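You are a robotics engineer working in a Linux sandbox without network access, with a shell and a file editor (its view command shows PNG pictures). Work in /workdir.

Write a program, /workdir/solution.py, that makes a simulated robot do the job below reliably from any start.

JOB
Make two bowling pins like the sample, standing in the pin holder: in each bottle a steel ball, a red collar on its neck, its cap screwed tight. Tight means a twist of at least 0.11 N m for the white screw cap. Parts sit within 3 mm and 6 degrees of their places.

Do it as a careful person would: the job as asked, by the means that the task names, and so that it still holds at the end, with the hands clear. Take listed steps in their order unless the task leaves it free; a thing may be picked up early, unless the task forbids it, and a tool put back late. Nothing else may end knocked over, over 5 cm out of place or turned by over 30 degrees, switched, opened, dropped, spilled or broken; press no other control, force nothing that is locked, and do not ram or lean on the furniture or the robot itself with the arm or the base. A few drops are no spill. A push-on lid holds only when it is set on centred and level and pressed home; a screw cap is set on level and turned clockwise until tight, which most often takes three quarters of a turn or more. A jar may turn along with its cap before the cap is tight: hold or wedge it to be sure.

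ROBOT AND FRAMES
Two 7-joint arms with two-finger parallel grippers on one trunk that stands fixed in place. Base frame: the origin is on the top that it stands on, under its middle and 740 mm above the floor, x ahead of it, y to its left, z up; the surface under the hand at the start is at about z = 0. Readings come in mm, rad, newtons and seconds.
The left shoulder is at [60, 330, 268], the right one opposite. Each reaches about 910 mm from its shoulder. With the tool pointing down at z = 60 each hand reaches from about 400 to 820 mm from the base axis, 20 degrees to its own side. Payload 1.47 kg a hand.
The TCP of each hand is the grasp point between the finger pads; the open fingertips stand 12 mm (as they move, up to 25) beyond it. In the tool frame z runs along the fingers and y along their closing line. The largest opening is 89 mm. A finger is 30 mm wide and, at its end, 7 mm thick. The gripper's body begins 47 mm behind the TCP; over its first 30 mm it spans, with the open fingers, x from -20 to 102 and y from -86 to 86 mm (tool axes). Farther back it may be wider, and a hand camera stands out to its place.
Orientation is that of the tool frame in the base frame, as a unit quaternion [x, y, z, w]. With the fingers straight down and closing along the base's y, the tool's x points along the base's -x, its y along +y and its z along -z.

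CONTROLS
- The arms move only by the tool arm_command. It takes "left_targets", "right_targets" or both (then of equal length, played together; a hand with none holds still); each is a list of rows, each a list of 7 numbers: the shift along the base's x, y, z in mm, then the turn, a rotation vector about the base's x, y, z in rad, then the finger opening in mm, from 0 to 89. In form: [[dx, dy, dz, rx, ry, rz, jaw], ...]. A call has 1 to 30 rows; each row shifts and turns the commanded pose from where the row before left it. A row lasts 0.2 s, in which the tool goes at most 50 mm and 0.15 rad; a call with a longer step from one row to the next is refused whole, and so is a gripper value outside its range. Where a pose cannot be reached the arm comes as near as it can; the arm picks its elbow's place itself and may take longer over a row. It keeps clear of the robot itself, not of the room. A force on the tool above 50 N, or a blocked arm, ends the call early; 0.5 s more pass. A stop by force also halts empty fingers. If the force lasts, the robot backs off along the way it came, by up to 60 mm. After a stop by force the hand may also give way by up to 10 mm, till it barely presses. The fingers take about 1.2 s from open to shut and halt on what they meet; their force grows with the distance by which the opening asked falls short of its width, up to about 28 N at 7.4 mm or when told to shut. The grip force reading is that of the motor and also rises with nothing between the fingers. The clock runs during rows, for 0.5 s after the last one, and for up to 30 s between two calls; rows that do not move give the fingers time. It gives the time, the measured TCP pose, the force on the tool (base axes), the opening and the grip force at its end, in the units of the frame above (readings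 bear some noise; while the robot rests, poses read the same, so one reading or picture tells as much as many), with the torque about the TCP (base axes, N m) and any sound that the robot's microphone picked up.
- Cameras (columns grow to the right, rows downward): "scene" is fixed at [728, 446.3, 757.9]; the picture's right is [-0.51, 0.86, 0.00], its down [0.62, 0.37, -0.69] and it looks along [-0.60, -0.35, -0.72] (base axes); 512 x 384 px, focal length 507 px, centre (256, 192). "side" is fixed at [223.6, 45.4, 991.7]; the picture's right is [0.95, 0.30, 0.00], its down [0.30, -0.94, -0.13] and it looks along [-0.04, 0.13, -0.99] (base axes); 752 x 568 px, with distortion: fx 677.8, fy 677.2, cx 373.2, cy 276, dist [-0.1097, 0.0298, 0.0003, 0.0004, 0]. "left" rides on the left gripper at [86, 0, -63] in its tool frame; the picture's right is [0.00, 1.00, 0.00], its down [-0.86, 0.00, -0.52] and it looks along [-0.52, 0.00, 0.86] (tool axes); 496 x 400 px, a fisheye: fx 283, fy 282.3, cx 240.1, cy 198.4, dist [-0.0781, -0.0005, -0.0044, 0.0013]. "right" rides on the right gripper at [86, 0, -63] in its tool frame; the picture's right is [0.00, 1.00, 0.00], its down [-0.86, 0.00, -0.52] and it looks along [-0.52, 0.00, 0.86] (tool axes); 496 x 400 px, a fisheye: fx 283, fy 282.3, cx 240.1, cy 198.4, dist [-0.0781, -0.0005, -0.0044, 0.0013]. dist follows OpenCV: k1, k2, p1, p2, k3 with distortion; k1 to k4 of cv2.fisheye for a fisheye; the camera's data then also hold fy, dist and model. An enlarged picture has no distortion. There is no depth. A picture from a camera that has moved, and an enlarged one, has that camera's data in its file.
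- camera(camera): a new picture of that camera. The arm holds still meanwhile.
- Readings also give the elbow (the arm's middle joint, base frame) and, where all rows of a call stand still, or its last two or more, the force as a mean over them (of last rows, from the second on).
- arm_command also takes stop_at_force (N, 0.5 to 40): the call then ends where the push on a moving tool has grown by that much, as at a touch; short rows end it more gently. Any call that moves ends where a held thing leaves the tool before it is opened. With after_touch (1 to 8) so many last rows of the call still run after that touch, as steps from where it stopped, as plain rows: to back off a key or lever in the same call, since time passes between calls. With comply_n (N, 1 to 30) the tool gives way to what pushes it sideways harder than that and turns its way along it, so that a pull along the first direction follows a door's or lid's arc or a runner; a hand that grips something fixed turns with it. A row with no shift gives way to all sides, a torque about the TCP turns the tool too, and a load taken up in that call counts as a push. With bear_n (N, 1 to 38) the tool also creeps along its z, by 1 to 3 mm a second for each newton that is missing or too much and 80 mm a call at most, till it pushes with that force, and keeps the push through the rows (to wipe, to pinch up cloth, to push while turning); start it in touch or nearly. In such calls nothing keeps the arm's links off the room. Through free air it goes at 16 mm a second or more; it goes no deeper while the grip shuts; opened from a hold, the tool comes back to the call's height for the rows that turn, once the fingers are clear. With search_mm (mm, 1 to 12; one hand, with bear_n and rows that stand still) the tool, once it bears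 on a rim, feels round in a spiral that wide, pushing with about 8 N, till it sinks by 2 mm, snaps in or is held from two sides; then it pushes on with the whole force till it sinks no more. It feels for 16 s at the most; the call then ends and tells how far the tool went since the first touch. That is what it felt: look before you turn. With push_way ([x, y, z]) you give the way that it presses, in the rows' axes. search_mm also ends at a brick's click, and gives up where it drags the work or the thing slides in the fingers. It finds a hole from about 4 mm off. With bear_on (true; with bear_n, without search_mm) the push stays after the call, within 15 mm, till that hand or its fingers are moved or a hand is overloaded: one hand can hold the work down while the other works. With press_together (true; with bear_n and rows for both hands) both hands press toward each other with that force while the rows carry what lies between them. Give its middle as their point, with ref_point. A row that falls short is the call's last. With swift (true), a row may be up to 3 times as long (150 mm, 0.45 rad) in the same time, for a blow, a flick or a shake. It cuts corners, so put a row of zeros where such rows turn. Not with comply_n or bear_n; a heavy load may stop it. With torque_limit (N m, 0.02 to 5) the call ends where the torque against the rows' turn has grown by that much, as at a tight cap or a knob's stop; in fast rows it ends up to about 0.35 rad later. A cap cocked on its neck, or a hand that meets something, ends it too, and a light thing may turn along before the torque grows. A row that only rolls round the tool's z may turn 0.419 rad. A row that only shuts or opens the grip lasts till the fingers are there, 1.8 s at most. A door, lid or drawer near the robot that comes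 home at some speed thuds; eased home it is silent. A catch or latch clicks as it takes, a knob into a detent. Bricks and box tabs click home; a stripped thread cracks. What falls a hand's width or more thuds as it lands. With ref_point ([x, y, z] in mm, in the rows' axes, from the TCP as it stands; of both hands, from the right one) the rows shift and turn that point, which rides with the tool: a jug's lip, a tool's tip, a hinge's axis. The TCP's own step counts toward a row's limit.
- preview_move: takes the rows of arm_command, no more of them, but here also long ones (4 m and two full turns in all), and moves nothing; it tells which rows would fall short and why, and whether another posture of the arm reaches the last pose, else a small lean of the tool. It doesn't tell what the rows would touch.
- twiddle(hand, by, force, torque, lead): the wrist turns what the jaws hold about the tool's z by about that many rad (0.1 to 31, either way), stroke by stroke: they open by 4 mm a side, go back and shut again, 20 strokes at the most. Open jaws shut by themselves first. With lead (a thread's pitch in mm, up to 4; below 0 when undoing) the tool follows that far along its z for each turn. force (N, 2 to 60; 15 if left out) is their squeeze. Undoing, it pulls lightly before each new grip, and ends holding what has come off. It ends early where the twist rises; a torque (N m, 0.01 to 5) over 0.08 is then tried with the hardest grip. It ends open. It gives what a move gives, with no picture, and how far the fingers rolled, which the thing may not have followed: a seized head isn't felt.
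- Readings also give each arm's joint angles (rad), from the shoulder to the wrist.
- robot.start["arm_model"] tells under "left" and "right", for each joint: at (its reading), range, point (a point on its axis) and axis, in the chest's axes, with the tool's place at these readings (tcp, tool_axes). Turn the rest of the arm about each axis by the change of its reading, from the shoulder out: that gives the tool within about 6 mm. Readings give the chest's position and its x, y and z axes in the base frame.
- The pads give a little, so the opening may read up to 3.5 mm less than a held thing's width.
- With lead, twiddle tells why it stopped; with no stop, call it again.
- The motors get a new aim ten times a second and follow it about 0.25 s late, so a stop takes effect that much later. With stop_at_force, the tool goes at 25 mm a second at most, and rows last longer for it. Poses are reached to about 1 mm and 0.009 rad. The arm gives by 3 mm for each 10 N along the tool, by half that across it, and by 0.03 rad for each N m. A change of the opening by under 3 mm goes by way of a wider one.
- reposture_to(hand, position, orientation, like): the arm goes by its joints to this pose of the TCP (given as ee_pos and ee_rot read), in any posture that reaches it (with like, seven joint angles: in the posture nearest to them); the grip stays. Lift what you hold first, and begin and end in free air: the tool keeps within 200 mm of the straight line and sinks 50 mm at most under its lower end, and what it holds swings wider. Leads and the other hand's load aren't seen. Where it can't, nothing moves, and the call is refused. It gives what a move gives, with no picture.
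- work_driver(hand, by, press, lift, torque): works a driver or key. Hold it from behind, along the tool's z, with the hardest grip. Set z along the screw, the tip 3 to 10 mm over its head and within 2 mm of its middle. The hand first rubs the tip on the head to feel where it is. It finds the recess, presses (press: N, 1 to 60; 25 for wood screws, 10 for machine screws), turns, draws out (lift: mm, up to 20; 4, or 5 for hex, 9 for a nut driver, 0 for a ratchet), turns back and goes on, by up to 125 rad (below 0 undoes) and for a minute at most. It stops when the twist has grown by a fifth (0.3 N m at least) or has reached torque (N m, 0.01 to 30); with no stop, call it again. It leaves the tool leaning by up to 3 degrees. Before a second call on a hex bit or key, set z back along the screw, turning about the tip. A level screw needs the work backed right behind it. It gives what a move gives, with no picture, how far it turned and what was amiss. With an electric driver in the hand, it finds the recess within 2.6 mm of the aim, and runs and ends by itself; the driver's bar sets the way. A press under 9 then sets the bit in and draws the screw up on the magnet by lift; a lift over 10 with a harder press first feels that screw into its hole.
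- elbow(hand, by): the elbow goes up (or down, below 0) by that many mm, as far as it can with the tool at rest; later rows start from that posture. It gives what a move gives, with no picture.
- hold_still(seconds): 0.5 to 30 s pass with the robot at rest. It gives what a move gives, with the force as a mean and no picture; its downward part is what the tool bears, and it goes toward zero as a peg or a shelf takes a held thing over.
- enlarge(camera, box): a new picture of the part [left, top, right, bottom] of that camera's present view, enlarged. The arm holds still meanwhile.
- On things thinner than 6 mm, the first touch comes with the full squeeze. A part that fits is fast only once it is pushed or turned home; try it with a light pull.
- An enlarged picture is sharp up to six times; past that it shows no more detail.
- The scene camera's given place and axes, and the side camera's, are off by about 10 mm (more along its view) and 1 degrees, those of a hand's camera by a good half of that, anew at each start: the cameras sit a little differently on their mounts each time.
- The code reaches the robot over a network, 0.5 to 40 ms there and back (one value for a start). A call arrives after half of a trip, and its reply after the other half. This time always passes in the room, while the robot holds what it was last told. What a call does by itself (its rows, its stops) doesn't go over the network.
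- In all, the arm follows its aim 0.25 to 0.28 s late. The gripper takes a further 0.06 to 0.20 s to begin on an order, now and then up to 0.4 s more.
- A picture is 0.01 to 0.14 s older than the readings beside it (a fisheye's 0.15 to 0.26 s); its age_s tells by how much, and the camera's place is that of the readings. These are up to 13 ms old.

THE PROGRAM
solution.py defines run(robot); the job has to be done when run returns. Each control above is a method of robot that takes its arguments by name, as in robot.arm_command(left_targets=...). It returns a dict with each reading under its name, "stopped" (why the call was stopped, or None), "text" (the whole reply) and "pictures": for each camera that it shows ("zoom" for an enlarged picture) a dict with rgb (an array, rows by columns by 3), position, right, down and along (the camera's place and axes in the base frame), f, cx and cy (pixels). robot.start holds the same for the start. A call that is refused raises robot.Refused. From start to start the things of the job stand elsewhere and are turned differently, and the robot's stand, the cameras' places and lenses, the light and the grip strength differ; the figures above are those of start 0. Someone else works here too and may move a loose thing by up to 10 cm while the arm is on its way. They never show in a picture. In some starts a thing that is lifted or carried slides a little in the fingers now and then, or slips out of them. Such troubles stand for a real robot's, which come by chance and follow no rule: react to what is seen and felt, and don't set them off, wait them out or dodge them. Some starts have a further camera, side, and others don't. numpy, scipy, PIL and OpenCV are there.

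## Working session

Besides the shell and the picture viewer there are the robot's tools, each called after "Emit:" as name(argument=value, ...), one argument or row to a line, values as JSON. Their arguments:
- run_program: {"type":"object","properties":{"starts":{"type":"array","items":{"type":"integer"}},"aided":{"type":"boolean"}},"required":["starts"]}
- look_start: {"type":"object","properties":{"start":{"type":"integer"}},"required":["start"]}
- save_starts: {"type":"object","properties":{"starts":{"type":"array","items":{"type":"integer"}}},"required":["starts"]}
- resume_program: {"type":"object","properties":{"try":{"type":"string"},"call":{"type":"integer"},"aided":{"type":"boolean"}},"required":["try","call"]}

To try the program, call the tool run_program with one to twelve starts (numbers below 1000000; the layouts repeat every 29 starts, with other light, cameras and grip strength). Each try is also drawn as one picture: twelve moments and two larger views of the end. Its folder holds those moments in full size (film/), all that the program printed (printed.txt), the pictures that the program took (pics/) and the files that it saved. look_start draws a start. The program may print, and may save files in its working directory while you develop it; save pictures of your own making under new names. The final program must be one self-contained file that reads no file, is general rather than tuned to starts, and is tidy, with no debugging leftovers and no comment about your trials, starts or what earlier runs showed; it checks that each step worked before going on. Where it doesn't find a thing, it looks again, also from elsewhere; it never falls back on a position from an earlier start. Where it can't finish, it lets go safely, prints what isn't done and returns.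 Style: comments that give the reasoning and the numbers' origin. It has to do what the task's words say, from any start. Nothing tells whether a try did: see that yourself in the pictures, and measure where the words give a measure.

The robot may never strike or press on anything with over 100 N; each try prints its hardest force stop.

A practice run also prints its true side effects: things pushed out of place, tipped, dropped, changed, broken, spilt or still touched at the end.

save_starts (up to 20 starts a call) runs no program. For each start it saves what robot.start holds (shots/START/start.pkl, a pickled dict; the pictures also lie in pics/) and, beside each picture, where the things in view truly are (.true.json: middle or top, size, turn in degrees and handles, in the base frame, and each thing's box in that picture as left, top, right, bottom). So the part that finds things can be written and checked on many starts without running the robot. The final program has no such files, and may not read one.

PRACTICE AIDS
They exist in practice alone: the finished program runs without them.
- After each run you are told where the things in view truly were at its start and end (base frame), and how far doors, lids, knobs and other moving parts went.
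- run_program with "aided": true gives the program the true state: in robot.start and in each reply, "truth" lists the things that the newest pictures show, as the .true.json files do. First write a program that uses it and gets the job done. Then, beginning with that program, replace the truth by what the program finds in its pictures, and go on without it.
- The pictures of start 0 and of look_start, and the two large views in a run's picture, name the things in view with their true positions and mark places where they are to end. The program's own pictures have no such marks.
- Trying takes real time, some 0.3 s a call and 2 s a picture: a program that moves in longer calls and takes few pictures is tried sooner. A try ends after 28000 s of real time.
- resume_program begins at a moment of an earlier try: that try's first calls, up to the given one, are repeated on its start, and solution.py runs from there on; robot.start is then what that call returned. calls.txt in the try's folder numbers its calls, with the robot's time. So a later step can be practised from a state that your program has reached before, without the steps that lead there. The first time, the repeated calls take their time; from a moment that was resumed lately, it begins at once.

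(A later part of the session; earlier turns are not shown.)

```bash
cd /workdir && ls && wc -l src/*.py && cat src/a_head.py src/b_arm.py
```

```text
__pycache__
build.py
calib.pkl
dev.py
domes.pkl
ds.py
dv.py
fake.py
k0.py
kin.py
lib.py
mont.py
pics
pr.sh
runs
shots
show.py
solution.py
src
start0
t1.py
t10.py
t2.py
t3.py
t4.py
t5.py
t6.py
t7.py
t8.py
t9.py
v
   52 src/a_head.py
  289 src/b_arm.py
  250 src/c_camera.py
  307 src/d_find.py
  125 src/e_rig.py
  144 src/f_plan.py
 1167 total
"""Make two bowling pins: bottle into the holder, ball in, collar on, cap screwed tight.

The hand cameras survey the table and are calibrated from those same pictures. Each part
is measured again from close by just before it is taken, and once more in the fingers.
The holder does not grip a bottle, so one hand holds it while the other tightens the cap.
Lengths are in mm, angles in rad, and all places are in the base frame.
"""
import heapq
import time
from dataclasses import dataclass

import cv2
import numpy as np
from scipy import ndimage
from scipy.linalg import block_diag
from scipy.spatial.distance import cdist
from scipy.spatial.transform import Rotation

HANDS = ('left', 'right')
OTHER = {'left': 'right', 'right': 'left'}
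UP = np.array([0.0, 0.0, 1.0])


class Setback(Exception):
    """A step did not work; the job looks at the table again and tries anew."""


def unit(v):
    return v / (np.linalg.norm(v, axis=-1, keepdims=True) + 1e-12)


def flat_gap(a, b):
    """Horizontal distance between two places."""
    return float(np.hypot(a[0] - b[0], a[1] - b[1]))


def rot_z(a):
    c, s, o = np.cos(a), np.sin(a), np.zeros(np.shape(a))
    return np.stack([c, -s, o, s, c, o, o, o, o + 1], -1).reshape(np.shape(a) + (3, 3))


def rot_y(a):
    c, s, o = np.cos(a), np.sin(a), np.zeros(np.shape(a))
    return np.stack([c, o, s, o, o + 1, o, -s, o, c], -1).reshape(np.shape(a) + (3, 3))


def tool_down(yaw, lean=0.0):
    """Tool axes with a level closing line. The camera faces along yaw; a positive lean
    swings the fingers from straight down toward that direction."""
    return rot_z(yaw) @ rot_y(np.pi - lean)


# ---------------------------------------------------------------- kinematics

# Link vectors and joint ranges as robot.start["arm_model"] gives them, reduced to the
# pose with all joints at zero. The left arm is the mirror image of the right one.
SHOULDER = {'left': np.array([60.0, 330, 268]), 'right': np.array([60.0, -330, 268])}
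JOINT_SIGN = {'left': np.array([-1.0, 1, -1, 1, -1, 1, -1]), 'right': np.ones(7)}
UPPER_ARM = np.array([52.5, 0, 293])
FOREARM = np.array([-77.5, 0, 342.5])
WRIST_TO_TCP = np.array([-76, 0, 246.8])
HALF_TURN = np.diag([-1.0, -1, 1])
JOINT_LOW = np.array([-3.054, -2.024, -3.054, -0.052, -3.054, -1.658, -3.054])
JOINT_HIGH = np.array([3.054, 2.059, 3.054, 3.159, 3.054, 3.106, 3.054])


def link_frames(hand, q):
    """Axes and origins of the seven links for one posture or many; the last is the tool."""
    t = np.asarray(q) * JOINT_SIGN[hand]
    axes = [rot_z(t[..., 0])]
    for j in range(1, 7):
        axes.append(axes[-1] @ (rot_y if j % 2 else rot_z)(t[..., j]))
    axes[6] = axes[6] @ HALF_TURN
    shoulder = SHOULDER[hand] + 0 * t[..., :3]
    elbow = shoulder + axes[2] @ UPPER_ARM
    wrist = elbow + axes[3] @ FOREARM
    return axes, [shoulder] * 3 + [elbow, wrist, wrist, wrist + axes[5] @ WRIST_TO_TCP]


def tool_pose(hand, q):
    axes, origins = link_frames(hand, q)
    return origins[6], axes[6]


def postures(hand, pos, axes, samples=240):
    """All postures that reach a tool pose: joint 7 is sampled, the rest follow in closed form.
    They keep clear of the joints' ends and of the straight elbow, so that rows can go on."""
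    t7 = np.tile(np.linspace(JOINT_LOW[6], JOINT_HIGH[6], samples), 2)
    branch = np.repeat([1, -1], samples)
    r6 = axes @ HALF_TURN @ rot_z(-t7)
    wrist = pos - SHOULDER[hand] - r6 @ WRIST_TO_TCP
    a, b = np.linalg.norm(UPPER_ARM), np.linalg.norm(FOREARM)
    cos4 = ((wrist ** 2).sum(1) - a * a - b * b) / (2 * a * b)
    t4 = (np.arctan2(UPPER_ARM[0], UPPER_ARM[2]) - np.arctan2(FOREARM[0], FOREARM[2])
          + np.arccos(np.clip(cos4, -1, 1)))
    in4 = rot_y(-t4) @ UPPER_ARM + FOREARM
    in6 = np.einsum('nji,nj->ni', r6, wrist)
    sin5 = -in6[:, 1] / (in4[:, 0] + 1e-9)
    valid = (cos4 > -1) & (cos4 < 0.94) & (abs(sin5) < 1)
    sin5 = np.clip(sin5, -1, 1)
    t5 = np.arctan2(sin5, branch * np.sqrt(1 - sin5 ** 2))
    t6 = np.arctan2(in4[:, 0] * np.cos(t5), in4[:, 2]) - np.arctan2(in6[:, 0], in6[:, 2])
    r3 = r6 @ rot_y(-t6) @ rot_z(-t5) @ rot_y(-t4)
    found = []
    for s in (1, -1):
        q = JOINT_SIGN[hand] * np.stack([
            np.arctan2(s * r3[:, 1, 2], s * r3[:, 0, 2]), s * np.arccos(np.clip(r3[:, 2, 2], -1, 1)),
            np.arctan2(s * r3[:, 2, 1], -s * r3[:, 2, 0]), t4, t5,
            (t6 + np.pi) % (2 * np.pi) - np.pi, t7], 1)
        found.append(q[valid & ((q > JOINT_LOW + 0.12) & (q < JOINT_HIGH - 0.12)).all(1)])
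    return np.vstack(found)


def nearest_posture(hand, pos, axes, like):
    """The posture that short rows from `like` lead to, or None where they would fall short."""
    q = np.array(like, float)
    for _ in range(25):
        frames, origins = link_frames(hand, q)
        error = np.r_[(pos - origins[6]) / 300, Rotation.from_matrix(axes @ frames[6].T).as_rotvec()]
        if np.linalg.norm(error) < 3e-4:
            return q if (q > JOINT_LOW + 0.05).all() and (q < JOINT_HIGH - 0.05).all() else None
        hinge = np.array([frames[j][:, 1 if j % 2 else 2] for j in range(7)]) * JOINT_SIGN[hand][:, None]
        jacobian = np.c_[np.cross(hinge, origins[6] - np.array(origins)) / 300, hinge].T
        step = jacobian.T @ np.linalg.solve(jacobian @ jacobian.T + 1e-3 * np.eye(6), error)
        q += step * min(1.0, 0.25 / abs(step).max())
    return None


def plain_posture(hand, bearing, reach, height, roll=0.0):
    """The posture with the whole arm in one upright plane and the fingers straight down."""
    wrist = np.array([reach + WRIST_TO_TCP[0], height + WRIST_TO_TCP[2] - SHOULDER[hand][2]])
    a, b, c = np.linalg.norm(UPPER_ARM), np.linalg.norm(FOREARM), np.linalg.norm(wrist)
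    upper, fore = np.arctan2(UPPER_ARM[0], UPPER_ARM[2]), np.arctan2(FOREARM[0], FOREARM[2])
    t2 = np.arctan2(*wrist) - np.arccos((a * a + c * c - b * b) / (2 * a * c)) - upper
    t4 = upper - fore + np.arccos((c * c - a * a - b * b) / (2 * a * b))
    return np.array([bearing * JOINT_SIGN[hand][0], t2, 0, t4, 0, np.pi - t2 - t4, roll])


# ---------------------------------------------------------------- shapes and clearance

def chain(*knots):
    """Spheres (x, y, z, radius) strung closely along a polyline."""
    knots = np.array(knots, float)
    spheres = [knots[:1]]
    for a, b in zip(knots, knots[1:]):
        count = int(np.ceil(np.linalg.norm((b - a)[:3]) / min(a[3], b[3])))
        spheres.append(np.linspace(a, b, count + 1)[1:])
    return np.vstack(spheres)


# The left arm's links, each in its own frame, traced from pictures of the robot.
LINKS = [
    np.vstack([chain((0, 0, -268, 64), (0, 0, -215, 50), (0, 0, -110, 50), (0, 20, 0, 48), (0, -70, 0, 48))]),
    chain((0, -70, 40, 47), (0, -70, 110, 46), (0, 0, 110, 46)),
    chain((0, 0, 160, 44), (0, 0, 260, 42), (52, 70, 293, 46)),
    chain((0, 70, 0, 44), (-77, 70, 70, 42), (-77, -10, 75, 42), (-77, 0, 170, 42)),
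    chain((0, 0, -150, 42), (0, 60, -100, 35), (0, 85, -50, 32), (0, 80, 0, 36)),
    chain((0, 60, 0, 38), (0, -15, 0, 40), (-76, 0, 0, 42), (-76, 0, 60, 40))]
LINK_OF = np.concatenate([np.full(len(link), j) for j, link in enumerate(LINKS)])
# The camera post between the arms and its plate, which the robot does not avoid by itself.
POST = np.vstack([chain((-5, 0, 0, 16), (-145, 0, 800, 16)), [(-8, 0, 65, 36)]]
                 + [chain((-110, y, 78, 15), (56, y, 105, 13)) for y in (-15, 15)])
# Gripper body, rear box, flange, camera and its boom, in the tool frame.
GRIPPER_BODY = np.array(
    [(4, y, -70, 25) for y in (-30, -10, 10, 30)] + [(0, y, z, 36) for y in (-18, 18) for z in (-105, -135)]
    + [(-42, 0, -98, 22), (0, 0, -175, 50), (90, 0, -80, 22), (72, 0, -98, 15), (52, 0, -113, 15)], float)
FINGER_HALF_WIDTH = 15.0


def fingertip(opening):
    """How far the tips stand beyond the TCP: they swing on 55 mm links, 12 open and 25 at most."""
    return float(np.sqrt(55 ** 2 - (opening / 2 - 9) ** 2) - 30)


def gripper_spheres(opening):
    tip, half = fingertip(opening), opening / 2
    knuckle = np.interp(opening, [0, 16, 37, 55, 89], [55, 61, 69, 76, 87]) - 9
    knuckle_z = np.interp(opening, [0, 16, 37, 55, 89], [-41, -43, -48, -55, -70])
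    finger = np.array(
        [(x, half + 3.5, tip - d, 3.5) for x in (-11.5, -4, 4, 11.5) for d in (3.5, 9.5)]
        + [(x, half + 6.5, tip - d, 6.5) for x in (-9, 0, 9) for d in (18, 27, 36)]
        + [(0, half + 9, tip - 46, 11), (0, half + 17, tip - 60, 11), (0, knuckle, knuckle_z, 10),
           (0, (knuckle + 40) / 2, (knuckle_z - 95) / 2, 13)])
    return np.vstack([finger, finger * [1, -1, 1, 1], GRIPPER_BODY])


def arm_spheres(hand, q):
    """Centres (postures x spheres x 3) and radii of the links' spheres."""
    axes, origins = link_frames(hand, np.atleast_2d(q))
    mirror = [1, 1 if hand == 'left' else -1, 1]
    centres = [(link[:, :3] * mirror) @ axes[j].transpose(0, 2, 1) + origins[j][:, None]
               for j, link in enumerate(LINKS)]
    return np.concatenate(centres, 1), np.concatenate([link[:, 3] for link in LINKS])


def block(centre, top, radius=0.0, half=(0.0, 0.0), yaw=0.0):
    """An upright obstacle: a rectangle grown by a radius, from the table up to its top."""
    return [centre[0], centre[1], np.cos(yaw), np.sin(yaw), half[0], half[1], radius, top]


def block_distance(points, blocks):
    """Distance from each point (... x 3) to the nearest block."""
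    b = np.asarray(blocks, np.float32)
    x, y, z = (points[..., i, None].astype(np.float32) for i in range(3))
    dx, dy = x - b[:, 0], y - b[:, 1]
    u, v = abs(dx * b[:, 2] + dy * b[:, 3]) - b[:, 4], abs(dy * b[:, 2] - dx * b[:, 3]) - b[:, 5]
    side = np.hypot(np.maximum(u, 0), np.maximum(v, 0)) + np.minimum(np.maximum(u, v), 0) - b[:, 6]
    above = z - b[:, 7]
    return (np.hypot(np.maximum(side, 0), np.maximum(above, 0)) + np.minimum(np.maximum(side, above), 0)).min(-1)


def sphere_distance(points, spheres):
    return (cdist(points.reshape(-1, 3), spheres[:, :3]) - spheres[:, 3]).min(1).reshape(points.shape[:-1])


class Space:
    """What one arm has to keep clear of: the things on the table, the walls, the post,
    the other arm and its own base. `tool` holds the spheres of its gripper and load."""

    def __init__(self, hand, tool, blocks, spheres, walls):
        self.hand, self.tool, self.walls = hand, tool, walls
        table_top, post_foot = block((0, 0), 0, half=(3000, 3000)), block((0, 0), 55, 50)
        self.blocks = np.array([table_top, post_foot] + list(blocks))
        self.spheres = np.vstack([POST, spheres])

    def distance(self, points, wider=0.0):
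        back, left = self.walls
        return np.minimum.reduce([block_distance(points, self.blocks + wider * np.eye(8)[6]),
                                  sphere_distance(points, self.spheres) - wider,
                                  points[..., 0] - back, left - points[..., 1]])

    def tool_gaps(self, pos, axes, wider=0.0):
        """The least room round the tool at one pose or many, were all things `wider`."""
        centres = self.tool[:, :3] @ np.swapaxes(axes, -1, -2) + np.asarray(pos)[..., None, :]
        return (self.distance(centres, wider) - self.tool[:, 3]).min(-1)

    def gaps(self, q):
        """For each posture: the least room round the links, round the tool, and within the arm."""
        q = np.atleast_2d(q)
        centres, radii = arm_spheres(self.hand, q)
        moving = LINK_OF > 0
        links = (self.distance(centres[:, moving]) - radii[moving]).min(1)
        pos, axes = tool_pose(self.hand, q)
        tool = self.tool[:, :3] @ axes.transpose(0, 2, 1) + pos[:, None]

        def between(a, ra, b, rb):
            return (np.linalg.norm(a[:, :, None] - b[:, None], axis=-1) - ra[:, None] - rb).min((1, 2))
        base, wrist, upper = LINK_OF <= 2, LINK_OF >= 4, LINK_OF <= 3
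        own = np.minimum(between(centres[:, wrist], radii[wrist], centres[:, base], radii[base]),
                         between(tool, self.tool[:, 3], centres[:, upper], radii[upper]))
        return np.stack([links, self.tool_gaps(pos, axes), own], 1)


# Room kept by links, tool and within the arm while it travels by its joints. It covers the
# traced shapes' errors and that the joints do not move quite in step.
TRAVEL_ROOM = np.array([22.0, 18.0, 30.0])
ROW_ROOM = np.array([10.0, 0.0, 20.0])  # the same for short, straight moves
JOINT_LEVER = np.array([550, 550, 350, 500, 300, 280, 110])  # mm swept per rad, at most


def leg_is_free(space, a, b, room):
    steps = int(np.linalg.norm((b - a) * JOINT_LEVER) / 18) + 2
    q = np.linspace(a, b, steps)
    return all((space.gaps(part) >= room).all() for part in (q[2::4], np.delete(q, np.s_[2::4], 0)) if len(part))


def plan_route(space, start, goal):
    """Postures to pass on the way to the goal: the shortest way through a set of tidy
    postures, with each leg checked only once the search comes to use it."""
    hand = space.hand
    nodes = [start, goal]
    for end in (start, goal):
        pos, axes = tool_pose(hand, end)
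        outward = unit((pos - SHOULDER[hand]) * [1, 1, 0])
        for shift in (70 * UP, 170 * UP, 90 * outward, 110 * (UP + outward), 120 * UP - 90 * outward):
            nodes.append(nearest_posture(hand, pos + shift, axes, end))
    for bearing in np.radians(np.arange(-60, 91, 25)) * (1 if hand == 'left' else -1) + (0 if hand == 'left' else 0.4):
        for reach, height in ((300, 230), (430, 230), (330, 380), (520, 300)):
            nodes += [plain_posture(hand, bearing, reach, height, roll) for roll in {start[6], goal[6]}]
    nodes = np.array([q for q in nodes if q is not None])
    gaps = space.gaps(nodes)
    usable = (gaps >= TRAVEL_ROOM).all(1)
    usable[:2] = True
    nodes, gaps = nodes[usable], gaps[usable]
    # A leg that begins or ends in a tight spot only must not get tighter.
    room = np.minimum(TRAVEL_ROOM, gaps - 1.5)
    length = cdist(nodes * JOINT_LEVER, nodes * JOINT_LEVER) + 250
    queue, came_from = [(0.0, 0.0, 0, 0)], {}
    for _ in range(400):
        while queue and queue[0][2] in came_from:
            heapq.heappop(queue)
        if not queue:
            break
        _, cost, node, parent = heapq.heappop(queue)
        if node and not leg_is_free(space, nodes[parent], nodes[node], np.minimum(room[parent], room[node])):
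            continue
        came_from[node] = parent
        if node == 1:
            route = []
            while node:
                route.insert(0, nodes[node])
                node = came_from[node]
            return route
        for nxt in range(len(nodes)):
            if nxt not in came_from:
                so_far = cost + length[node, nxt]
                heapq.heappush(queue, (so_far + (nxt != 1) * length[nxt, 1], so_far, nxt, node))
    return None


def awkwardness(q):
    """Cost of a posture: twisted upper arm or forearm, a reversed shoulder, joints near their ends."""
    near_end = np.maximum(0, 0.5 - np.minimum(q - JOINT_LOW, JOINT_HIGH - q)).sum(-1)
    return 0.8 * abs(q[..., 2]) + 0.6 * abs(q[..., 4]) + 2 * np.maximum(0, abs(q[..., 0]) - 1.9) + 2 * near_end


def best_posture(space, poses, like=None):
    """The best posture at the first of `poses`, where the arm arrives by its joints and from
    where rows reach the others. Gives its cost and the postures at all the poses, or None."""
    hand = space.hand
    q = postures(hand, *poses[0])
    if not len(q):
        return None
    cost = awkwardness(q) + (0 if like is None else 0.12 * abs(q - like).sum(1))
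    order = np.argsort(cost)
    order = np.r_[order[:12], order[12::max(1, len(order) // 40)]]
    q, cost = q[order], cost[order]
    gaps = space.gaps(q)
    cost = cost + np.maximum(0, 50 - gaps[:, 0]) / 25 + np.maximum(0, 35 - gaps[:, 2]) / 25
    fits = (gaps >= TRAVEL_ROOM).all(1)
    for i in np.argsort(np.where(fits, cost, np.inf))[:min(4, fits.sum())]:
        found = [q[i]]
        for pose in poses[1:]:
            found.append(nearest_posture(hand, *pose, found[-1]))
            if found[-1] is None or (space.gaps(found[-1]) < ROW_ROOM).any():
                break
        else:
            return float(cost[i]), found
    return None
```

```bash
cd /workdir && cat src/c_camera.py
```

```text
# ---------------------------------------------------------------- pictures

CAMERA_AT = np.array([86.0, 0, -63])  # the hand camera's place in the tool frame


def ramp(value, low, high):
    return np.clip((value - low) / (high - low), 0, 1)


# Colours are divided by that of the table's wood, which takes out a camera's gain and cast.
# Materials are told apart by hue, whatever the light: blue over red is then 1 for wood,
# 1.1 for the board, and 1.3 to 1.6 for white plastic and steel.
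SHADES = {
    'light': lambda r, g, b: (r + g + b) / 3,
    'colour': lambda r, g, b: np.dstack([np.sqrt(r + g + b), b - r, r - g]),
    'log light': lambda r, g, b: np.log(r + g + b),
    'whiteness': lambda r, g, b: b - r,
    'steel': lambda r, g, b: np.minimum(b - r, 0.38),
    'redness': lambda r, g, b: np.clip(r - g, 0, 0.4),
    'white': lambda r, g, b: ramp(b / r, 1.17, 1.29) * ramp(g / r, 1.6, 1.4),
    'red': lambda r, g, b: ramp(r / g, 1.4, 1.9),
    'dyed': lambda r, g, b: np.maximum(ramp(abs(np.log(r / g)), 0.35, 0.5), ramp(b / r, 0.72, 0.58))}


class Lens:
    """What is learnt about a hand camera: its mounting error in the tool's axes (shift and
    rotation vector), and the colour in which it shows the table's wood."""

    def __init__(self):
        self.fix, self.wood = np.zeros(6), np.full(3, 140, np.float32)


class View:
    """A picture with its camera; `robot` holds spheres round the robot as it stood, and
    `mount` the axes of the tool that the camera rides on."""

    def __init__(self, picture, lens, robot, mount):
        self.rgb = np.asarray(picture['rgb'])
        self.lens, self.robot, self.mount, self.nearest, self.shades = lens, robot, mount, None, {}
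        self.focal = np.array([picture['f'], picture.get('fy', picture['f'])], float)
        self.centre = np.array([picture['cx'], picture['cy']], float)
        self.fisheye = [float(k) for k in picture['dist']] if picture.get('model') == 'fisheye' else None
        given = np.array([picture['right'], picture['down'], picture['along']], float).T
        self.given = np.array(picture['position'], float), Rotation.from_matrix(given).as_matrix()
        self.correct()

    def correct(self):
        (pos, axes), fix = self.given, self.lens.fix
        self.pos, self.axes = pos + self.mount @ fix[:3], Rotation.from_rotvec(self.mount @ fix[3:]).as_matrix() @ axes

    def bend(self, angle):
        k, square = self.fisheye, angle * angle
        return 1 + square * (k[0] + square * (k[1] + square * (k[2] + square * k[3])))

    def project(self, points):
        v = (points - self.pos.astype(points.dtype)) @ self.axes.astype(points.dtype)
        if self.fisheye is None:
            scale = 1 / np.maximum(v[..., 2], 1e-3)
        else:
            off_axis = np.hypot(v[..., 0], v[..., 1]) + 1e-9
            angle = np.arctan2(off_axis, v[..., 2])
            scale = angle * self.bend(np.minimum(angle, 1.2)) / off_axis
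        return v[..., :2] * scale[..., None] * self.focal + self.centre

    def rays(self, pixels):
        u = (np.asarray(pixels, float) - self.centre) / self.focal
        if self.fisheye is None:
            return unit(np.concatenate([u, np.ones_like(u[..., :1])], -1)) @ self.axes.T
        bent = angle = np.linalg.norm(u, axis=-1, keepdims=True) + 1e-12
        for _ in range(6):
            angle = bent / self.bend(angle)
        return np.concatenate([u / bent * np.sin(angle), np.cos(angle)], -1) @ self.axes.T

    def at_height(self, pixels, z):
        rays = self.rays(pixels)
        return self.pos + rays * (z - self.pos[2]) / np.minimum(rays[..., 2:], -1e-3)

    def sample(self, image, points):
        """An image's values where the points show, zero outside of it."""
        uv = self.project(points).astype(np.float32)
        flat = uv.reshape(-1, 2)
        flat = np.pad(flat, ((0, 512 - len(flat) % 512), (0, 0))).reshape(-1, 512, 2)
        values = cv2.remap(image, flat, None, cv2.INTER_LINEAR).reshape((-1,) + image.shape[2:])
        return values[:uv.size // 2].reshape(uv.shape[:-1] + image.shape[2:])

    def shade(self, name):
        if name not in self.shades:
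            self.shades[name] = SHADES[name](*np.moveaxis((self.rgb + np.float32(4)) / self.lens.wood, 2, 0))
        return self.shades[name]

    def hidden(self, points):
        """Which points lie outside the picture or behind the robot."""
        return self.sample(self.reach(), points) < np.linalg.norm(points - self.pos, axis=-1)

    def reach(self):
        """For each pixel the distance at which it meets the robot; zero where it shows nothing."""
        if self.nearest is not None:
            return self.nearest
        rows, cols = self.rgb.shape[:2]
        pixels = np.stack(np.meshgrid(np.arange(0, cols, 2) + 0.5, np.arange(0, rows, 2) + 0.5), -1)
        rays = self.rays(pixels).astype(np.float32)
        depth = np.full(rays.shape[:2], 3000, np.float32)
        for sphere in self.robot:
            offset = sphere[:3] - self.pos
            distance, radius = np.linalg.norm(offset), sphere[3] + 1.5
            if distance > radius + 25:  # the nearer ones are this camera's own housing
                covered = rays @ (offset / distance).astype(np.float32) > np.sqrt(1 - (radius / distance) ** 2)
                depth[covered] = np.minimum(depth[covered], distance)
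        depth = cv2.resize(depth, (cols, rows), interpolation=cv2.INTER_NEAREST)
        depth[cv2.blur(self.rgb.max(2), (3, 3)) < 10] = 0  # the lens's black corners
        self.nearest = cv2.erode(depth, np.ones((5, 5)), borderType=cv2.BORDER_CONSTANT, borderValue=0)
        return self.nearest


@dataclass
class Outline:
    """Points on a convex edge with their tangents, and a point inside, in the base frame.
    `shade` names the image in which the inside is the brighter (`sign` 1) or darker side;
    in the 'colour' image any change counts."""
    points: np.ndarray
    tangents: np.ndarray
    inside: np.ndarray
    shade: str
    sign: int = 1

    def only(self, keep):
        return Outline(self.points[keep], self.tangents[keep], self.inside, self.shade, self.sign)


def circle(radius, height, at=(0, 0), count=48):
    angle = np.linspace(0, 2 * np.pi, count, endpoint=False)
    return np.c_[at[0] + radius * np.cos(angle), at[1] + radius * np.sin(angle), np.full(count, float(height))]


def rectangle(half, height):
    return np.array([(sx * half[0], sy * half[1], height) for sx, sy in ((1, 1), (-1, 1), (-1, -1), (1, -1))], float)


def polygon(corners, spacing, shade, sign=1):
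    """Evenly spaced points along a closed line."""
    corners = np.vstack([corners, corners[:1]])
    sides = np.diff(corners, axis=0)
    along = np.r_[0, np.cumsum(np.linalg.norm(sides, axis=1))]
    at = np.arange(spacing / 2, along[-1], spacing)
    side = np.searchsorted(along, at) - 1
    tangents = unit(sides[side])
    return Outline(corners[side] + tangents * (at - along[side])[:, None], tangents, corners[:-1].mean(0), shade, sign)


def flatten(view, points, middle):
    """Points as a plain camera aimed at `middle` would show them, in mm at that distance."""
    ahead = unit(middle - view.pos)
    right = unit(np.cross(view.axes[:, 1], ahead))
    seen = (points - view.pos) @ np.c_[right, np.cross(ahead, right), ahead]
    return (np.linalg.norm(middle - view.pos) * seen[:, :2] / np.maximum(seen[:, 2:], 1)).astype(np.float32)


def silhouette(view, solid, spacing, shade, sign=1):
    """The edge that a convex solid, given by its points, shows against its background."""
    hull = cv2.convexHull(flatten(view, solid, solid.mean(0)), returnPoints=False)
    return polygon(solid[hull[:, 0]], spacing, shade, sign)


def overlap(view, points, solid):
    """How far (mm) each point shows inside a convex solid's silhouette; below zero outside."""
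    middle = solid.mean(0)
    hull = cv2.convexHull(flatten(view, solid, middle))[:, 0]
    outward = unit((np.roll(hull, -1, 0) - hull)[:, ::-1] * [1, -1])
    return ((hull - flatten(view, points, middle)[:, None]) * outward).sum(-1).min(1)


def trace(view, outline, reach):
    """Search across an outline for the picture's edge, `reach` mm to either side. For the
    points in sight it gives the points, how the miss grows as they move (px per mm along
    each axis), the miss itself (px) and whether an edge was found."""
    outline = outline.only(~view.hidden(outline.points))
    points = outline.points
    if not len(points):
        return points, points, np.zeros(0), np.zeros(0, bool)
    pixels = view.project(points)
    motion = (view.project(points[:, None] + 0.1 * np.eye(3)) - pixels[:, None]) / 0.1
    along = unit(np.einsum('ni,nij->nj', outline.tangents, motion))
    normals = along[:, ::-1] * [1, -1]
    normals *= np.sign(((pixels - view.project(outline.inside)) * normals).sum(1))[:, None]
    span = max(2.0, reach * view.focal[0] / np.linalg.norm(points - view.pos, axis=1).mean())
    steps = np.arange(-span - 3, span + 3.1, 0.5)
    image = view.shade(outline.shade)
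    profile = sum(cv2.remap(image, (pixels[:, None] + steps[:, None] * normals[:, None]
                                    + side * along[:, None]).astype(np.float32), None, cv2.INTER_LINEAR)
                  for side in (-1, 0, 1)) / 3
    slope = ndimage.gaussian_filter1d(profile, 2.0, axis=1, order=1, mode='nearest')
    slope = np.linalg.norm(slope, axis=2) if slope.ndim == 3 else -outline.sign * slope
    peak = np.zeros(slope.shape, bool)
    peak[:, 1:-1] = (slope[:, 1:-1] > slope[:, 2:]) & (slope[:, 1:-1] >= slope[:, :-2])
    # Of several edges the stronger wins, with a mild preference for the nearer.
    merit = np.where(peak & (slope > 0) & (abs(steps) <= span), np.sqrt(abs(slope)) * (1 - 0.5 * (steps / span) ** 2), 0)
    best, row = np.clip(merit.argmax(1), 1, len(steps) - 2), np.arange(len(pixels))
    before, top, after = (slope[row, best + k] for k in (-1, 0, 1))
    offset = steps[best] + 0.25 * (before - after) / np.minimum(before - 2 * top + after, -1e-6)
    found = (merit[row, best] > 0) & (top > 0.006)  # above the slope that grain alone gives
    return points, np.einsum('nij,nj->ni', motion, normals), -offset, found


def freedom(shift, turn, axes=np.eye(3)):
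    """How far a thing may plausibly be from its assumed pose, along and about the given axes."""
    return block_diag(axes * np.asarray(shift, float), axes * np.asarray(turn, float))


def fit(views, things, freedoms, reaches, lenses=()):
    """Move the things, and the given cameras on their mounts, till the outlines lie on the
    pictures' edges. Gives the share of the outlines that does, and how many points were seen."""
    lenses = list(lenses)
    play = freedom([10] * 3, [0.02] * 3)
    total = np.zeros(6 * (len(things) + len(lenses)))
    for reach in reaches:
        rows, misses, usable, scales = [], [], [], []
        for view in views:
            for k, thing in enumerate(things):
                for outline in thing.outlines(view):
                    for solid in (solid for cover in thing.behind for solid in cover.solids()):
                        outline = outline.only(overlap(view, outline.points, solid) < -1.5)
                    points, growth, miss, found = trace(view, outline, reach)
                    row = np.zeros((len(points), len(total) // 6, 6))
                    row[:, k] = np.c_[growth, np.cross(points - thing.pos, growth)] @ freedoms[k]
                    if view.lens in lenses:
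                        row[:, len(things) + lenses.index(view.lens)] = -np.c_[
                            growth @ view.mount, np.cross(points - view.pos, growth) @ view.mount] @ play
                    rows.append(row.reshape(len(points), len(total)))
                    misses.append(miss)
                    usable.append(found)
                    scales.append(np.maximum(0.3, 0.2 * reach * np.linalg.norm(growth, axis=1)))
        if not sum(map(len, misses)):
            return 0.0, 0
        rows, misses, usable, scales = map(np.concatenate, (rows, misses, usable, scales))
        step = np.zeros(len(total))
        for widen in (4, 2, 1, 1, 1):  # reweighting, so that wrong edges lose their say
            weights = usable / (1 + ((misses + rows @ step) / (widen * scales)) ** 2)
            weighted = rows.T * weights
            step = np.linalg.solve(weighted @ rows + np.eye(len(total)), -weighted @ misses - total)
        total += step
        for thing, free, change in zip(things, freedoms, step.reshape(-1, 6)):
            change = free @ change
            thing.pos, thing.axes = thing.pos + change[:3], Rotation.from_rotvec(change[3:]).as_matrix() @ thing.axes
        for lens, change in zip(lenses, step.reshape(-1, 6)[len(things):]):
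            lens.fix = lens.fix + play @ change
            for view in views:
                view.correct()
    return float(np.mean(usable & (abs(misses + rows @ step) < np.maximum(1, 2 * scales)))), len(misses)
```

```bash
cd /workdir && cat src/d_find.py
```

```text
# ---------------------------------------------------------------- the things

# All sizes were measured from calibrated pictures. Flat things: half sizes and top height.
SLABS = {'board': ((250.25, 100.15), 6.0), 'holder': ((80, 35), 24.0), 'strip': ((70, 20), 18.0)}
HOLE_OFFSET, HOLE_RADIUS, HOLE_FLOOR = 43.0, 20.7, 12.0
SAMPLE_BLOCK_TOP = 30.0
# The parts as convex pieces turned from profiles: (radius, height above the part's middle).
PROFILES = {
    'bottle': [[(15.5, -56), (19, -54), (20, -49), (20, 8), (18.7, 18), (15.7, 28)], [(11.8, 28), (11.8, 56)]],
    'cap': [[(15.4, -9.5), (15.4, 8.8), (14.7, 9.5)]],
    'collar': [[(18, -5), (18, 5)]],
    'ball': [[(7.9 * np.cos(a), 7.9 * np.sin(a)) for a in np.linspace(-1.45, 1.45, 15)]]}
SOLIDS = {kind: [np.vstack([circle(*knot) for knot in piece]) for piece in pieces] for kind, pieces in PROFILES.items()}
RADIUS = {'bottle': 20.0, 'cap': 15.4, 'collar': 18.0, 'ball': 8.0}
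HALF_HEIGHT = {'bottle': 56.0, 'cap': 9.5, 'collar': 5.0, 'ball': 8.0}
MOUTH_RADIUS, COLLAR_BORE = 9.7, 12.8
# The same parts as spheres, for keeping a carried one clear of things.
SPHERES = {'bottle': chain((0, 0, -37, 20), (0, 0, 10, 20), (0, 0, 44, 12)), 'ball': np.array([[0, 0, 0, 8.0]]),
           'cap': np.c_[circle(6, 0, count=6), [9] * 6], 'collar': np.c_[circle(13, 0, count=8), [4.8] * 8]}


class Thing:
    """A thing's kind and pose. Slabs have their origin on the table, parts in their middle.
    `behind` lists parts that may hide it in a picture."""

    def __init__(self, kind, pos, axes=np.eye(3)):
        self.kind, self.pos, self.axes, self.behind = kind, np.array(pos, float), axes, []

    def world(self, points):
        return np.asarray(points, float) @ self.axes.T + self.pos


class Slab(Thing):
    def outlines(self, view):
        half, top = SLABS[self.kind]
        if self.kind == 'board':
            return [silhouette(view, self.world(np.vstack([rectangle(half, 0), rectangle(half, top)])), 8, 'light', -1)]
        holes = (-HOLE_OFFSET, HOLE_OFFSET) if self.kind == 'holder' else ()
        return [polygon(self.world(rectangle(half, top)), 4, 'light')] + [
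            polygon(self.world(circle(HOLE_RADIUS, top, (x, 0))), 3, 'light', -1) for x in holes]

    def covers(self, points, margin=0.0):
        return (abs(((points - self.pos) @ self.axes)[..., :2]) < np.add(SLABS[self.kind][0], margin)).all(-1)

    def blocks(self):
        half, top = SLABS[self.kind]
        return [block(self.pos, top, half=half, yaw=np.arctan2(self.axes[1, 0], self.axes[0, 0]))]


class Part(Thing):
    @property
    def axis(self):
        return self.axes[:, 2]

    @property
    def tilt(self):
        return float(np.arccos(np.clip(self.axis[2], -1, 1)))

    def solids(self):
        return [self.world(solid) for solid in SOLIDS[self.kind]]

    def holds(self, point, margin=6.0):
        local = (point - self.pos) @ self.axes
        return np.hypot(*local[:2]) < RADIUS[self.kind] + margin and abs(local[2]) < HALF_HEIGHT[self.kind] + margin

    def blocks(self):
        tops = [solid[:, 2].max() for solid in self.solids()]
        if self.tilt > 0.8:
            return [block(self.pos, max(tops), half=(HALF_HEIGHT[self.kind], RADIUS[self.kind]),
                          yaw=np.arctan2(self.axis[1], self.axis[0]))]
        return [block(self.pos, top, max(knot[0] for knot in piece)) for top, piece in zip(tops, PROFILES[self.kind])]

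    def outlines(self, view):
        """From afar only the silhouette's hue tells; an enlarged picture shows every edge."""
        sharp = view.fisheye is None
        shade = 'colour' if sharp else {'collar': 'redness', 'ball': 'steel'}.get(self.kind, 'whiteness')
        spacing = 0.8 if sharp else max(1.2, np.linalg.norm(self.pos - view.pos) / 100)
        solids, half = self.solids(), HALF_HEIGHT[self.kind]
        facing = unit(view.pos - self.world([0, 0, half])) @ self.axis
        found = [silhouette(view, solid, spacing, shade) for solid in solids]
        if self.kind == 'bottle':
            found = [edge.only(overlap(view, edge.points, other) < -1) for edge, other in zip(found, solids[::-1])]
            if facing > (0.15 if sharp else 0.5):
                found.append(polygon(self.world(circle(MOUTH_RADIUS, half)), spacing, 'light', -1))
        if self.kind == 'collar':  # one sees through it where both ends of the bore are open
            ends = [self.world(circle(COLLAR_BORE, side * half)) for side in (1, -1)]
            for end, other in zip(ends, ends[::-1]):
                edge = polygon(end, spacing, shade, -1)
                found.append(edge.only(overlap(view, edge.points, other) > 0))
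        return found


# ---------------------------------------------------------------- finding them

def plane(xs, ys):
    return np.stack(np.meshgrid(xs, ys, [0.0], indexing='ij'), -1)[:, :, 0]


CELL = 2.5
GRID = plane(np.arange(-60, 600, CELL), np.arange(-320, 800, CELL))  # the table within reach


def top_views(views, shades, height):
    """Maps of the table at a height: each shade's mean over the views that see the spot,
    and the number of those views."""
    points = (GRID + np.multiply.outer(height, UP)).astype(np.float32)
    total = 0
    for view in views:
        values = view.sample(np.dstack([view.reach()] + [view.shade(name) for name in shades]), points)
        seen = values[..., :1] > np.linalg.norm(points - view.pos.astype(np.float32), axis=-1, keepdims=True)
        values[..., 0] = 1
        total = total + values * seen
    return np.moveaxis(total[..., 1:] / np.maximum(total[..., :1], 1), 2, 0), total[..., 0]


def disc(outer, inner=-1.0):
    span = np.arange(-int(outer / CELL), int(outer / CELL) + 1) * CELL
    distance = np.hypot(*np.meshgrid(span, span))
    return ((distance <= outer) & (distance > inner)).astype(np.uint8)


def mean_over(image, shape):
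    return cv2.filter2D(image, -1, shape.astype(np.float32) / shape.sum(), borderType=cv2.BORDER_REPLICATE)


def spot(image, inner, outer):
    """By how much a disc stands out from a ring around it."""
    return mean_over(image, disc(inner)) - mean_over(image, disc(outer + 5, outer))


def peaks(score, least, apart, most=6):
    """Grid indices of the highest separate peaks."""
    score, found = score.copy(), []
    while len(found) < most and score.max() > least:
        found.append(np.unravel_index(score.argmax(), score.shape))
        score[np.linalg.norm(GRID - GRID[found[-1]], axis=-1) < apart] = 0
    return found


def find_slab(kind, light, seen, allowed):
    """The place and turn at which the slab's rim stands out most from the band around it."""
    sign, count = -1 if kind == 'board' else 1, int(np.hypot(*SLABS[kind][0]) / CELL / 2) + 5
    # Clipped to the range from board to wood, so that black or white things count no more.
    light = np.clip(light, *np.percentile(light[seen > 2], [20, 75]))[::2, ::2].astype(np.float32)
    offsets = plane(*[np.arange(-count, count + 1) * 2 * CELL] * 2)
    found = []
    for yaw in np.radians(np.arange(0, 180, 3)):
        slab = Slab(kind, np.zeros(3), rot_z(yaw))
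        inner, edge, outer = (slab.covers(offsets, margin) for margin in (-15, 0, 15))
        score = sign * (mean_over(light, edge & ~inner) - mean_over(light, outer & ~edge))
        score[~allowed[::2, ::2]] = -np.inf
        slab.pos = GRID[::2, ::2].reshape(-1, 3)[score.argmax()]
        found.append((score.max(), slab))
    return max(found, key=lambda pair: pair[0])[1]


def calibrate(views):
    """Find the flat things, and from their known sizes the cameras' true places and colours."""
    (light,), seen = top_views(views, ['log light'], SLABS['board'][1])
    board = find_slab('board', light, seen, seen > 3)
    (light,), seen = top_views(views, ['log light'], SLABS['holder'][1])
    holder = find_slab('holder', light, seen, board.covers(GRID, -20))
    strip = find_slab('strip', light, seen, board.covers(GRID, -20) & ~holder.covers(GRID, 20))
    lenses = list(dict.fromkeys(view.lens for view in views))
    flat = freedom([30, 30, 0], [0, 0, 0.1])
    fit(views, [board], [flat], (16, 12), lenses)
    if fit(views, [board, holder, strip], [flat] * 3, (8, 5, 3, 2), lenses)[0] < 0.7:
        for lens in lenses:
            lens.fix = np.zeros(6)
        raise Setback('the work board and the holder were not found')
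    around = polygon(board.world(rectangle(np.add(SLABS['board'][0], 25), 0)), 6, 'light').points
    for lens in lenses:
        lens.wood = 4 + np.median(np.vstack([view.sample(view.rgb, around)[~view.hidden(around)]
                                             for view in views if view.lens is lens]), 0).astype(np.float32)
    for view in views:
        view.nearest, view.shades = None, {}
    return board, holder, strip


def tilted(azimuth, tilt):
    return rot_z(azimuth) @ rot_y(tilt)


def cloth_domes(cloth):
    """Spheres, sunk half into the table, that cover the clothes; these are up to 80 mm high."""
    left, domes = np.minimum(cv2.distanceTransform(cloth, cv2.DIST_L2, 5) * CELL, 75), []
    while left.max() > 20:
        index = np.unravel_index(left.argmax(), left.shape)
        domes.append([*GRID[index], left[index] + 5])
        left[np.linalg.norm(GRID - GRID[index], axis=-1) < left[index]] = 0
    return np.reshape(domes, (-1, 4))


@dataclass(eq=False)
class Pin:
    """One hole of the holder: how many of the steps are done there, and its bottle."""
    side: int
    done: int = 0
    bottle: Part = None


class Table:
    """What is known of the things on the table."""

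    def __init__(self):
        self.slabs, self.sample, self.loose, self.domes = [], None, [], np.zeros((0, 4))
        self.pins = [Pin(-1), Pin(1)]

    @property
    def holder(self):
        return self.slabs[1]

    def hole(self, pin):
        return self.holder.world([pin.side * HOLE_OFFSET, 0, HOLE_FLOOR])

    def walls(self):
        """The wall behind the robot, and the one at the table's left end."""
        return -170.0, self.slabs[0].pos[1] + 700 if self.slabs else 810.0

    def blocks(self, without=()):
        if self.sample is None:  # not yet seen: nothing on the table is higher than this
            return [block((300, 200), 150, half=(250, 500))]
        found = [block(self.sample.pos, 146, 20), block(self.sample.pos, SAMPLE_BLOCK_TOP + 2, half=(29, 29))]
        for thing in self.slabs + self.loose:
            found += [] if thing in without else thing.blocks()
        return found + [block(pin.bottle.pos, 133, 20) for pin in self.pins if pin.bottle and pin not in without]

    def support(self, points, margin=0.0):
        """The height of what lies under the points."""
        return np.max([SLABS[slab.kind][1] * slab.covers(points, margin) for slab in self.slabs], axis=0)

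    def rest(self, part):
        """Bring a fitted pose in line with gravity. A cap or collar may rest aslant on the
        board's edge, and a ball on a collar."""
        if part.kind == 'ball':
            rims = [other.pos[2] + HALF_HEIGHT['collar'] for other in self.loose
                    if other.kind == 'collar' and 8 < flat_gap(other.pos, part.pos) < RADIUS['collar'] + 2]
            floors = np.array(rims + [self.support(part.pos, margin) for margin in (-2, 2)]) + RADIUS['ball']
            part.pos[2] = floors[0] if rims else floors[np.argmin(abs(floors - part.pos[2]))]
            return
        under = self.support(circle(RADIUS[part.kind], 0, part.pos))
        level = part.tilt < 0.07 or (part.tilt < 0.5 and np.ptp(under) == 0)
        part.axes = np.eye(3) if level else tilted(np.arctan2(part.axis[1], part.axis[0]), part.tilt)
        points = np.vstack(part.solids())
        part.pos[2] -= (points[:, 2] - self.support(points, -3)).min()

    def measure(self, views, part, reaches):
        """Fit a loose part to the pictures; gives the share of its outline that was found."""
        if part.kind == 'bottle':
            turn = [0, 0, 0] if part.tilt < 0.8 else [0.1, 0.1, 0.2]
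        else:
            turn = [0.2, 0.2, 0] if part.kind != 'ball' and len(views) > 1 else [0, 0, 0]
        height = 0 if len(views) == 1 or not any(turn) and part.kind != 'ball' else 5
        share, count = fit(views, [part], [freedom([8, 8, height], turn)], reaches)
        self.rest(part)
        return share if count > 20 else 0.0

    def find_parts(self, views):
        """Find the loose parts, the sample and the clothes. A spot counts as filled where the
        views agree on a part's colour there; the part's outline then has to fit them too."""
        floor = self.support(GRID)
        (low, red, dyed), seen = top_views(views, ['white', 'red', 'dyed'], floor + 8)
        middle, shoulder, neck = (top_views(views, ['white'], z)[0][0] for z in (floor + 19, 65.0, 100.0))
        if self.sample is None:  # it stands on a block, and so is the tallest
            tall = mean_over(np.minimum(shoulder, top_views(views, ['white'], 138.0)[0][0]), disc(10)) * (floor > 0)
            place = GRID.reshape(-1, 3)[tall.argmax()]
            self.sample = Part('bottle', place + (SAMPLE_BLOCK_TOP + HALF_HEIGHT['bottle']) * UP)
            fit(views, [self.sample], [freedom([8, 8, 0], [0, 0, 0])], (8, 5, 3))
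        cloth = ndimage.binary_fill_holes(cv2.morphologyEx(np.uint8(dyed > 0.5), cv2.MORPH_CLOSE, disc(5)))
        cloth = cv2.morphologyEx(np.uint8(cloth), cv2.MORPH_OPEN, disc(23))
        self.domes = cloth_domes(cloth)
        # Wide pale areas are the floor beyond the table's edge.
        pale = cv2.morphologyEx(np.uint8((low > 0.4) | (seen < 2)), cv2.MORPH_OPEN, disc(32))
        free = (cloth == 0) & (cv2.dilate(pale, disc(5)) == 0) & (seen >= 2) & (GRID[..., 0] > -10)
        taken = [(self.sample.pos, 32), ((0, 0), 55)] + [(SHOULDER[hand], 70) for hand in HANDS]
        for place, radius in taken + [(pin.bottle.pos, 26) for pin in self.pins if pin.bottle]:
            free &= np.linalg.norm(GRID[..., :2] - place[:2], axis=-1) > radius

        offsets, yaws, bars = plane(*[np.arange(-20, 21) * CELL] * 2), np.radians(np.arange(0, 180, 12)), []
        for yaw in yaws:
            along, across, _ = np.moveaxis(abs(offsets @ rot_z(yaw)), 2, 0)
            bars.append(mean_over(middle, (along < 40) & (across < 15))
                        - mean_over(middle, (along < 35) & (abs(across - 29) < 4)))
        bar_yaw = yaws[np.argmax(bars, 0)]
        # Largest first, since a piece of a bottle would also pass for a cap or a ball.
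        searches = [('bottle', False, spot(np.minimum.reduce([middle, shoulder, neck]), 10, 33), 0.5),
                    ('bottle', True, np.max(bars, 0), 0.5),
                    ('cap', False, spot(low, 13, 21), 0.5),
                    ('collar', False, mean_over(red, disc(18, 11)) - mean_over(red, disc(27, 23)), 0.3),
                    ('ball', False, np.maximum(spot(low, 5, 10), spot(middle, 5, 10)), 0.55)]
        self.loose = []
        for kind, lies, score, least in searches:
            for index in peaks(score * free, least, 1.6 * RADIUS[kind]):
                place = GRID[index] + floor[index] * UP
                if kind != 'collar' and any(p.kind != 'collar' and p.holds(place + 10 * UP) for p in self.loose):
                    continue
                if lies:  # the neck, at one end or the other, shifts the middle toward it
                    ways = [tilted(bar_yaw[index] + turn, np.pi / 2) for turn in (0, np.pi)]
                    tried = [Part(kind, place + RADIUS[kind] * UP + 8 * axes[:, 2], axes) for axes in ways]
                else:
                    tried = [Part(kind, place + HALF_HEIGHT[kind] * UP)]
                shares = [self.measure(views, part, (8, 5, 3, 2) if kind == 'bottle' else (4, 3, 2)) for part in tried]
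                # A ball is too small for its outline to tell much, but its spot is unmistakable.
                if score[index] > 0.72 if kind == 'ball' else max(shares) > 0.55:
                    self.loose.append(tried[int(np.argmax(shares))])
```

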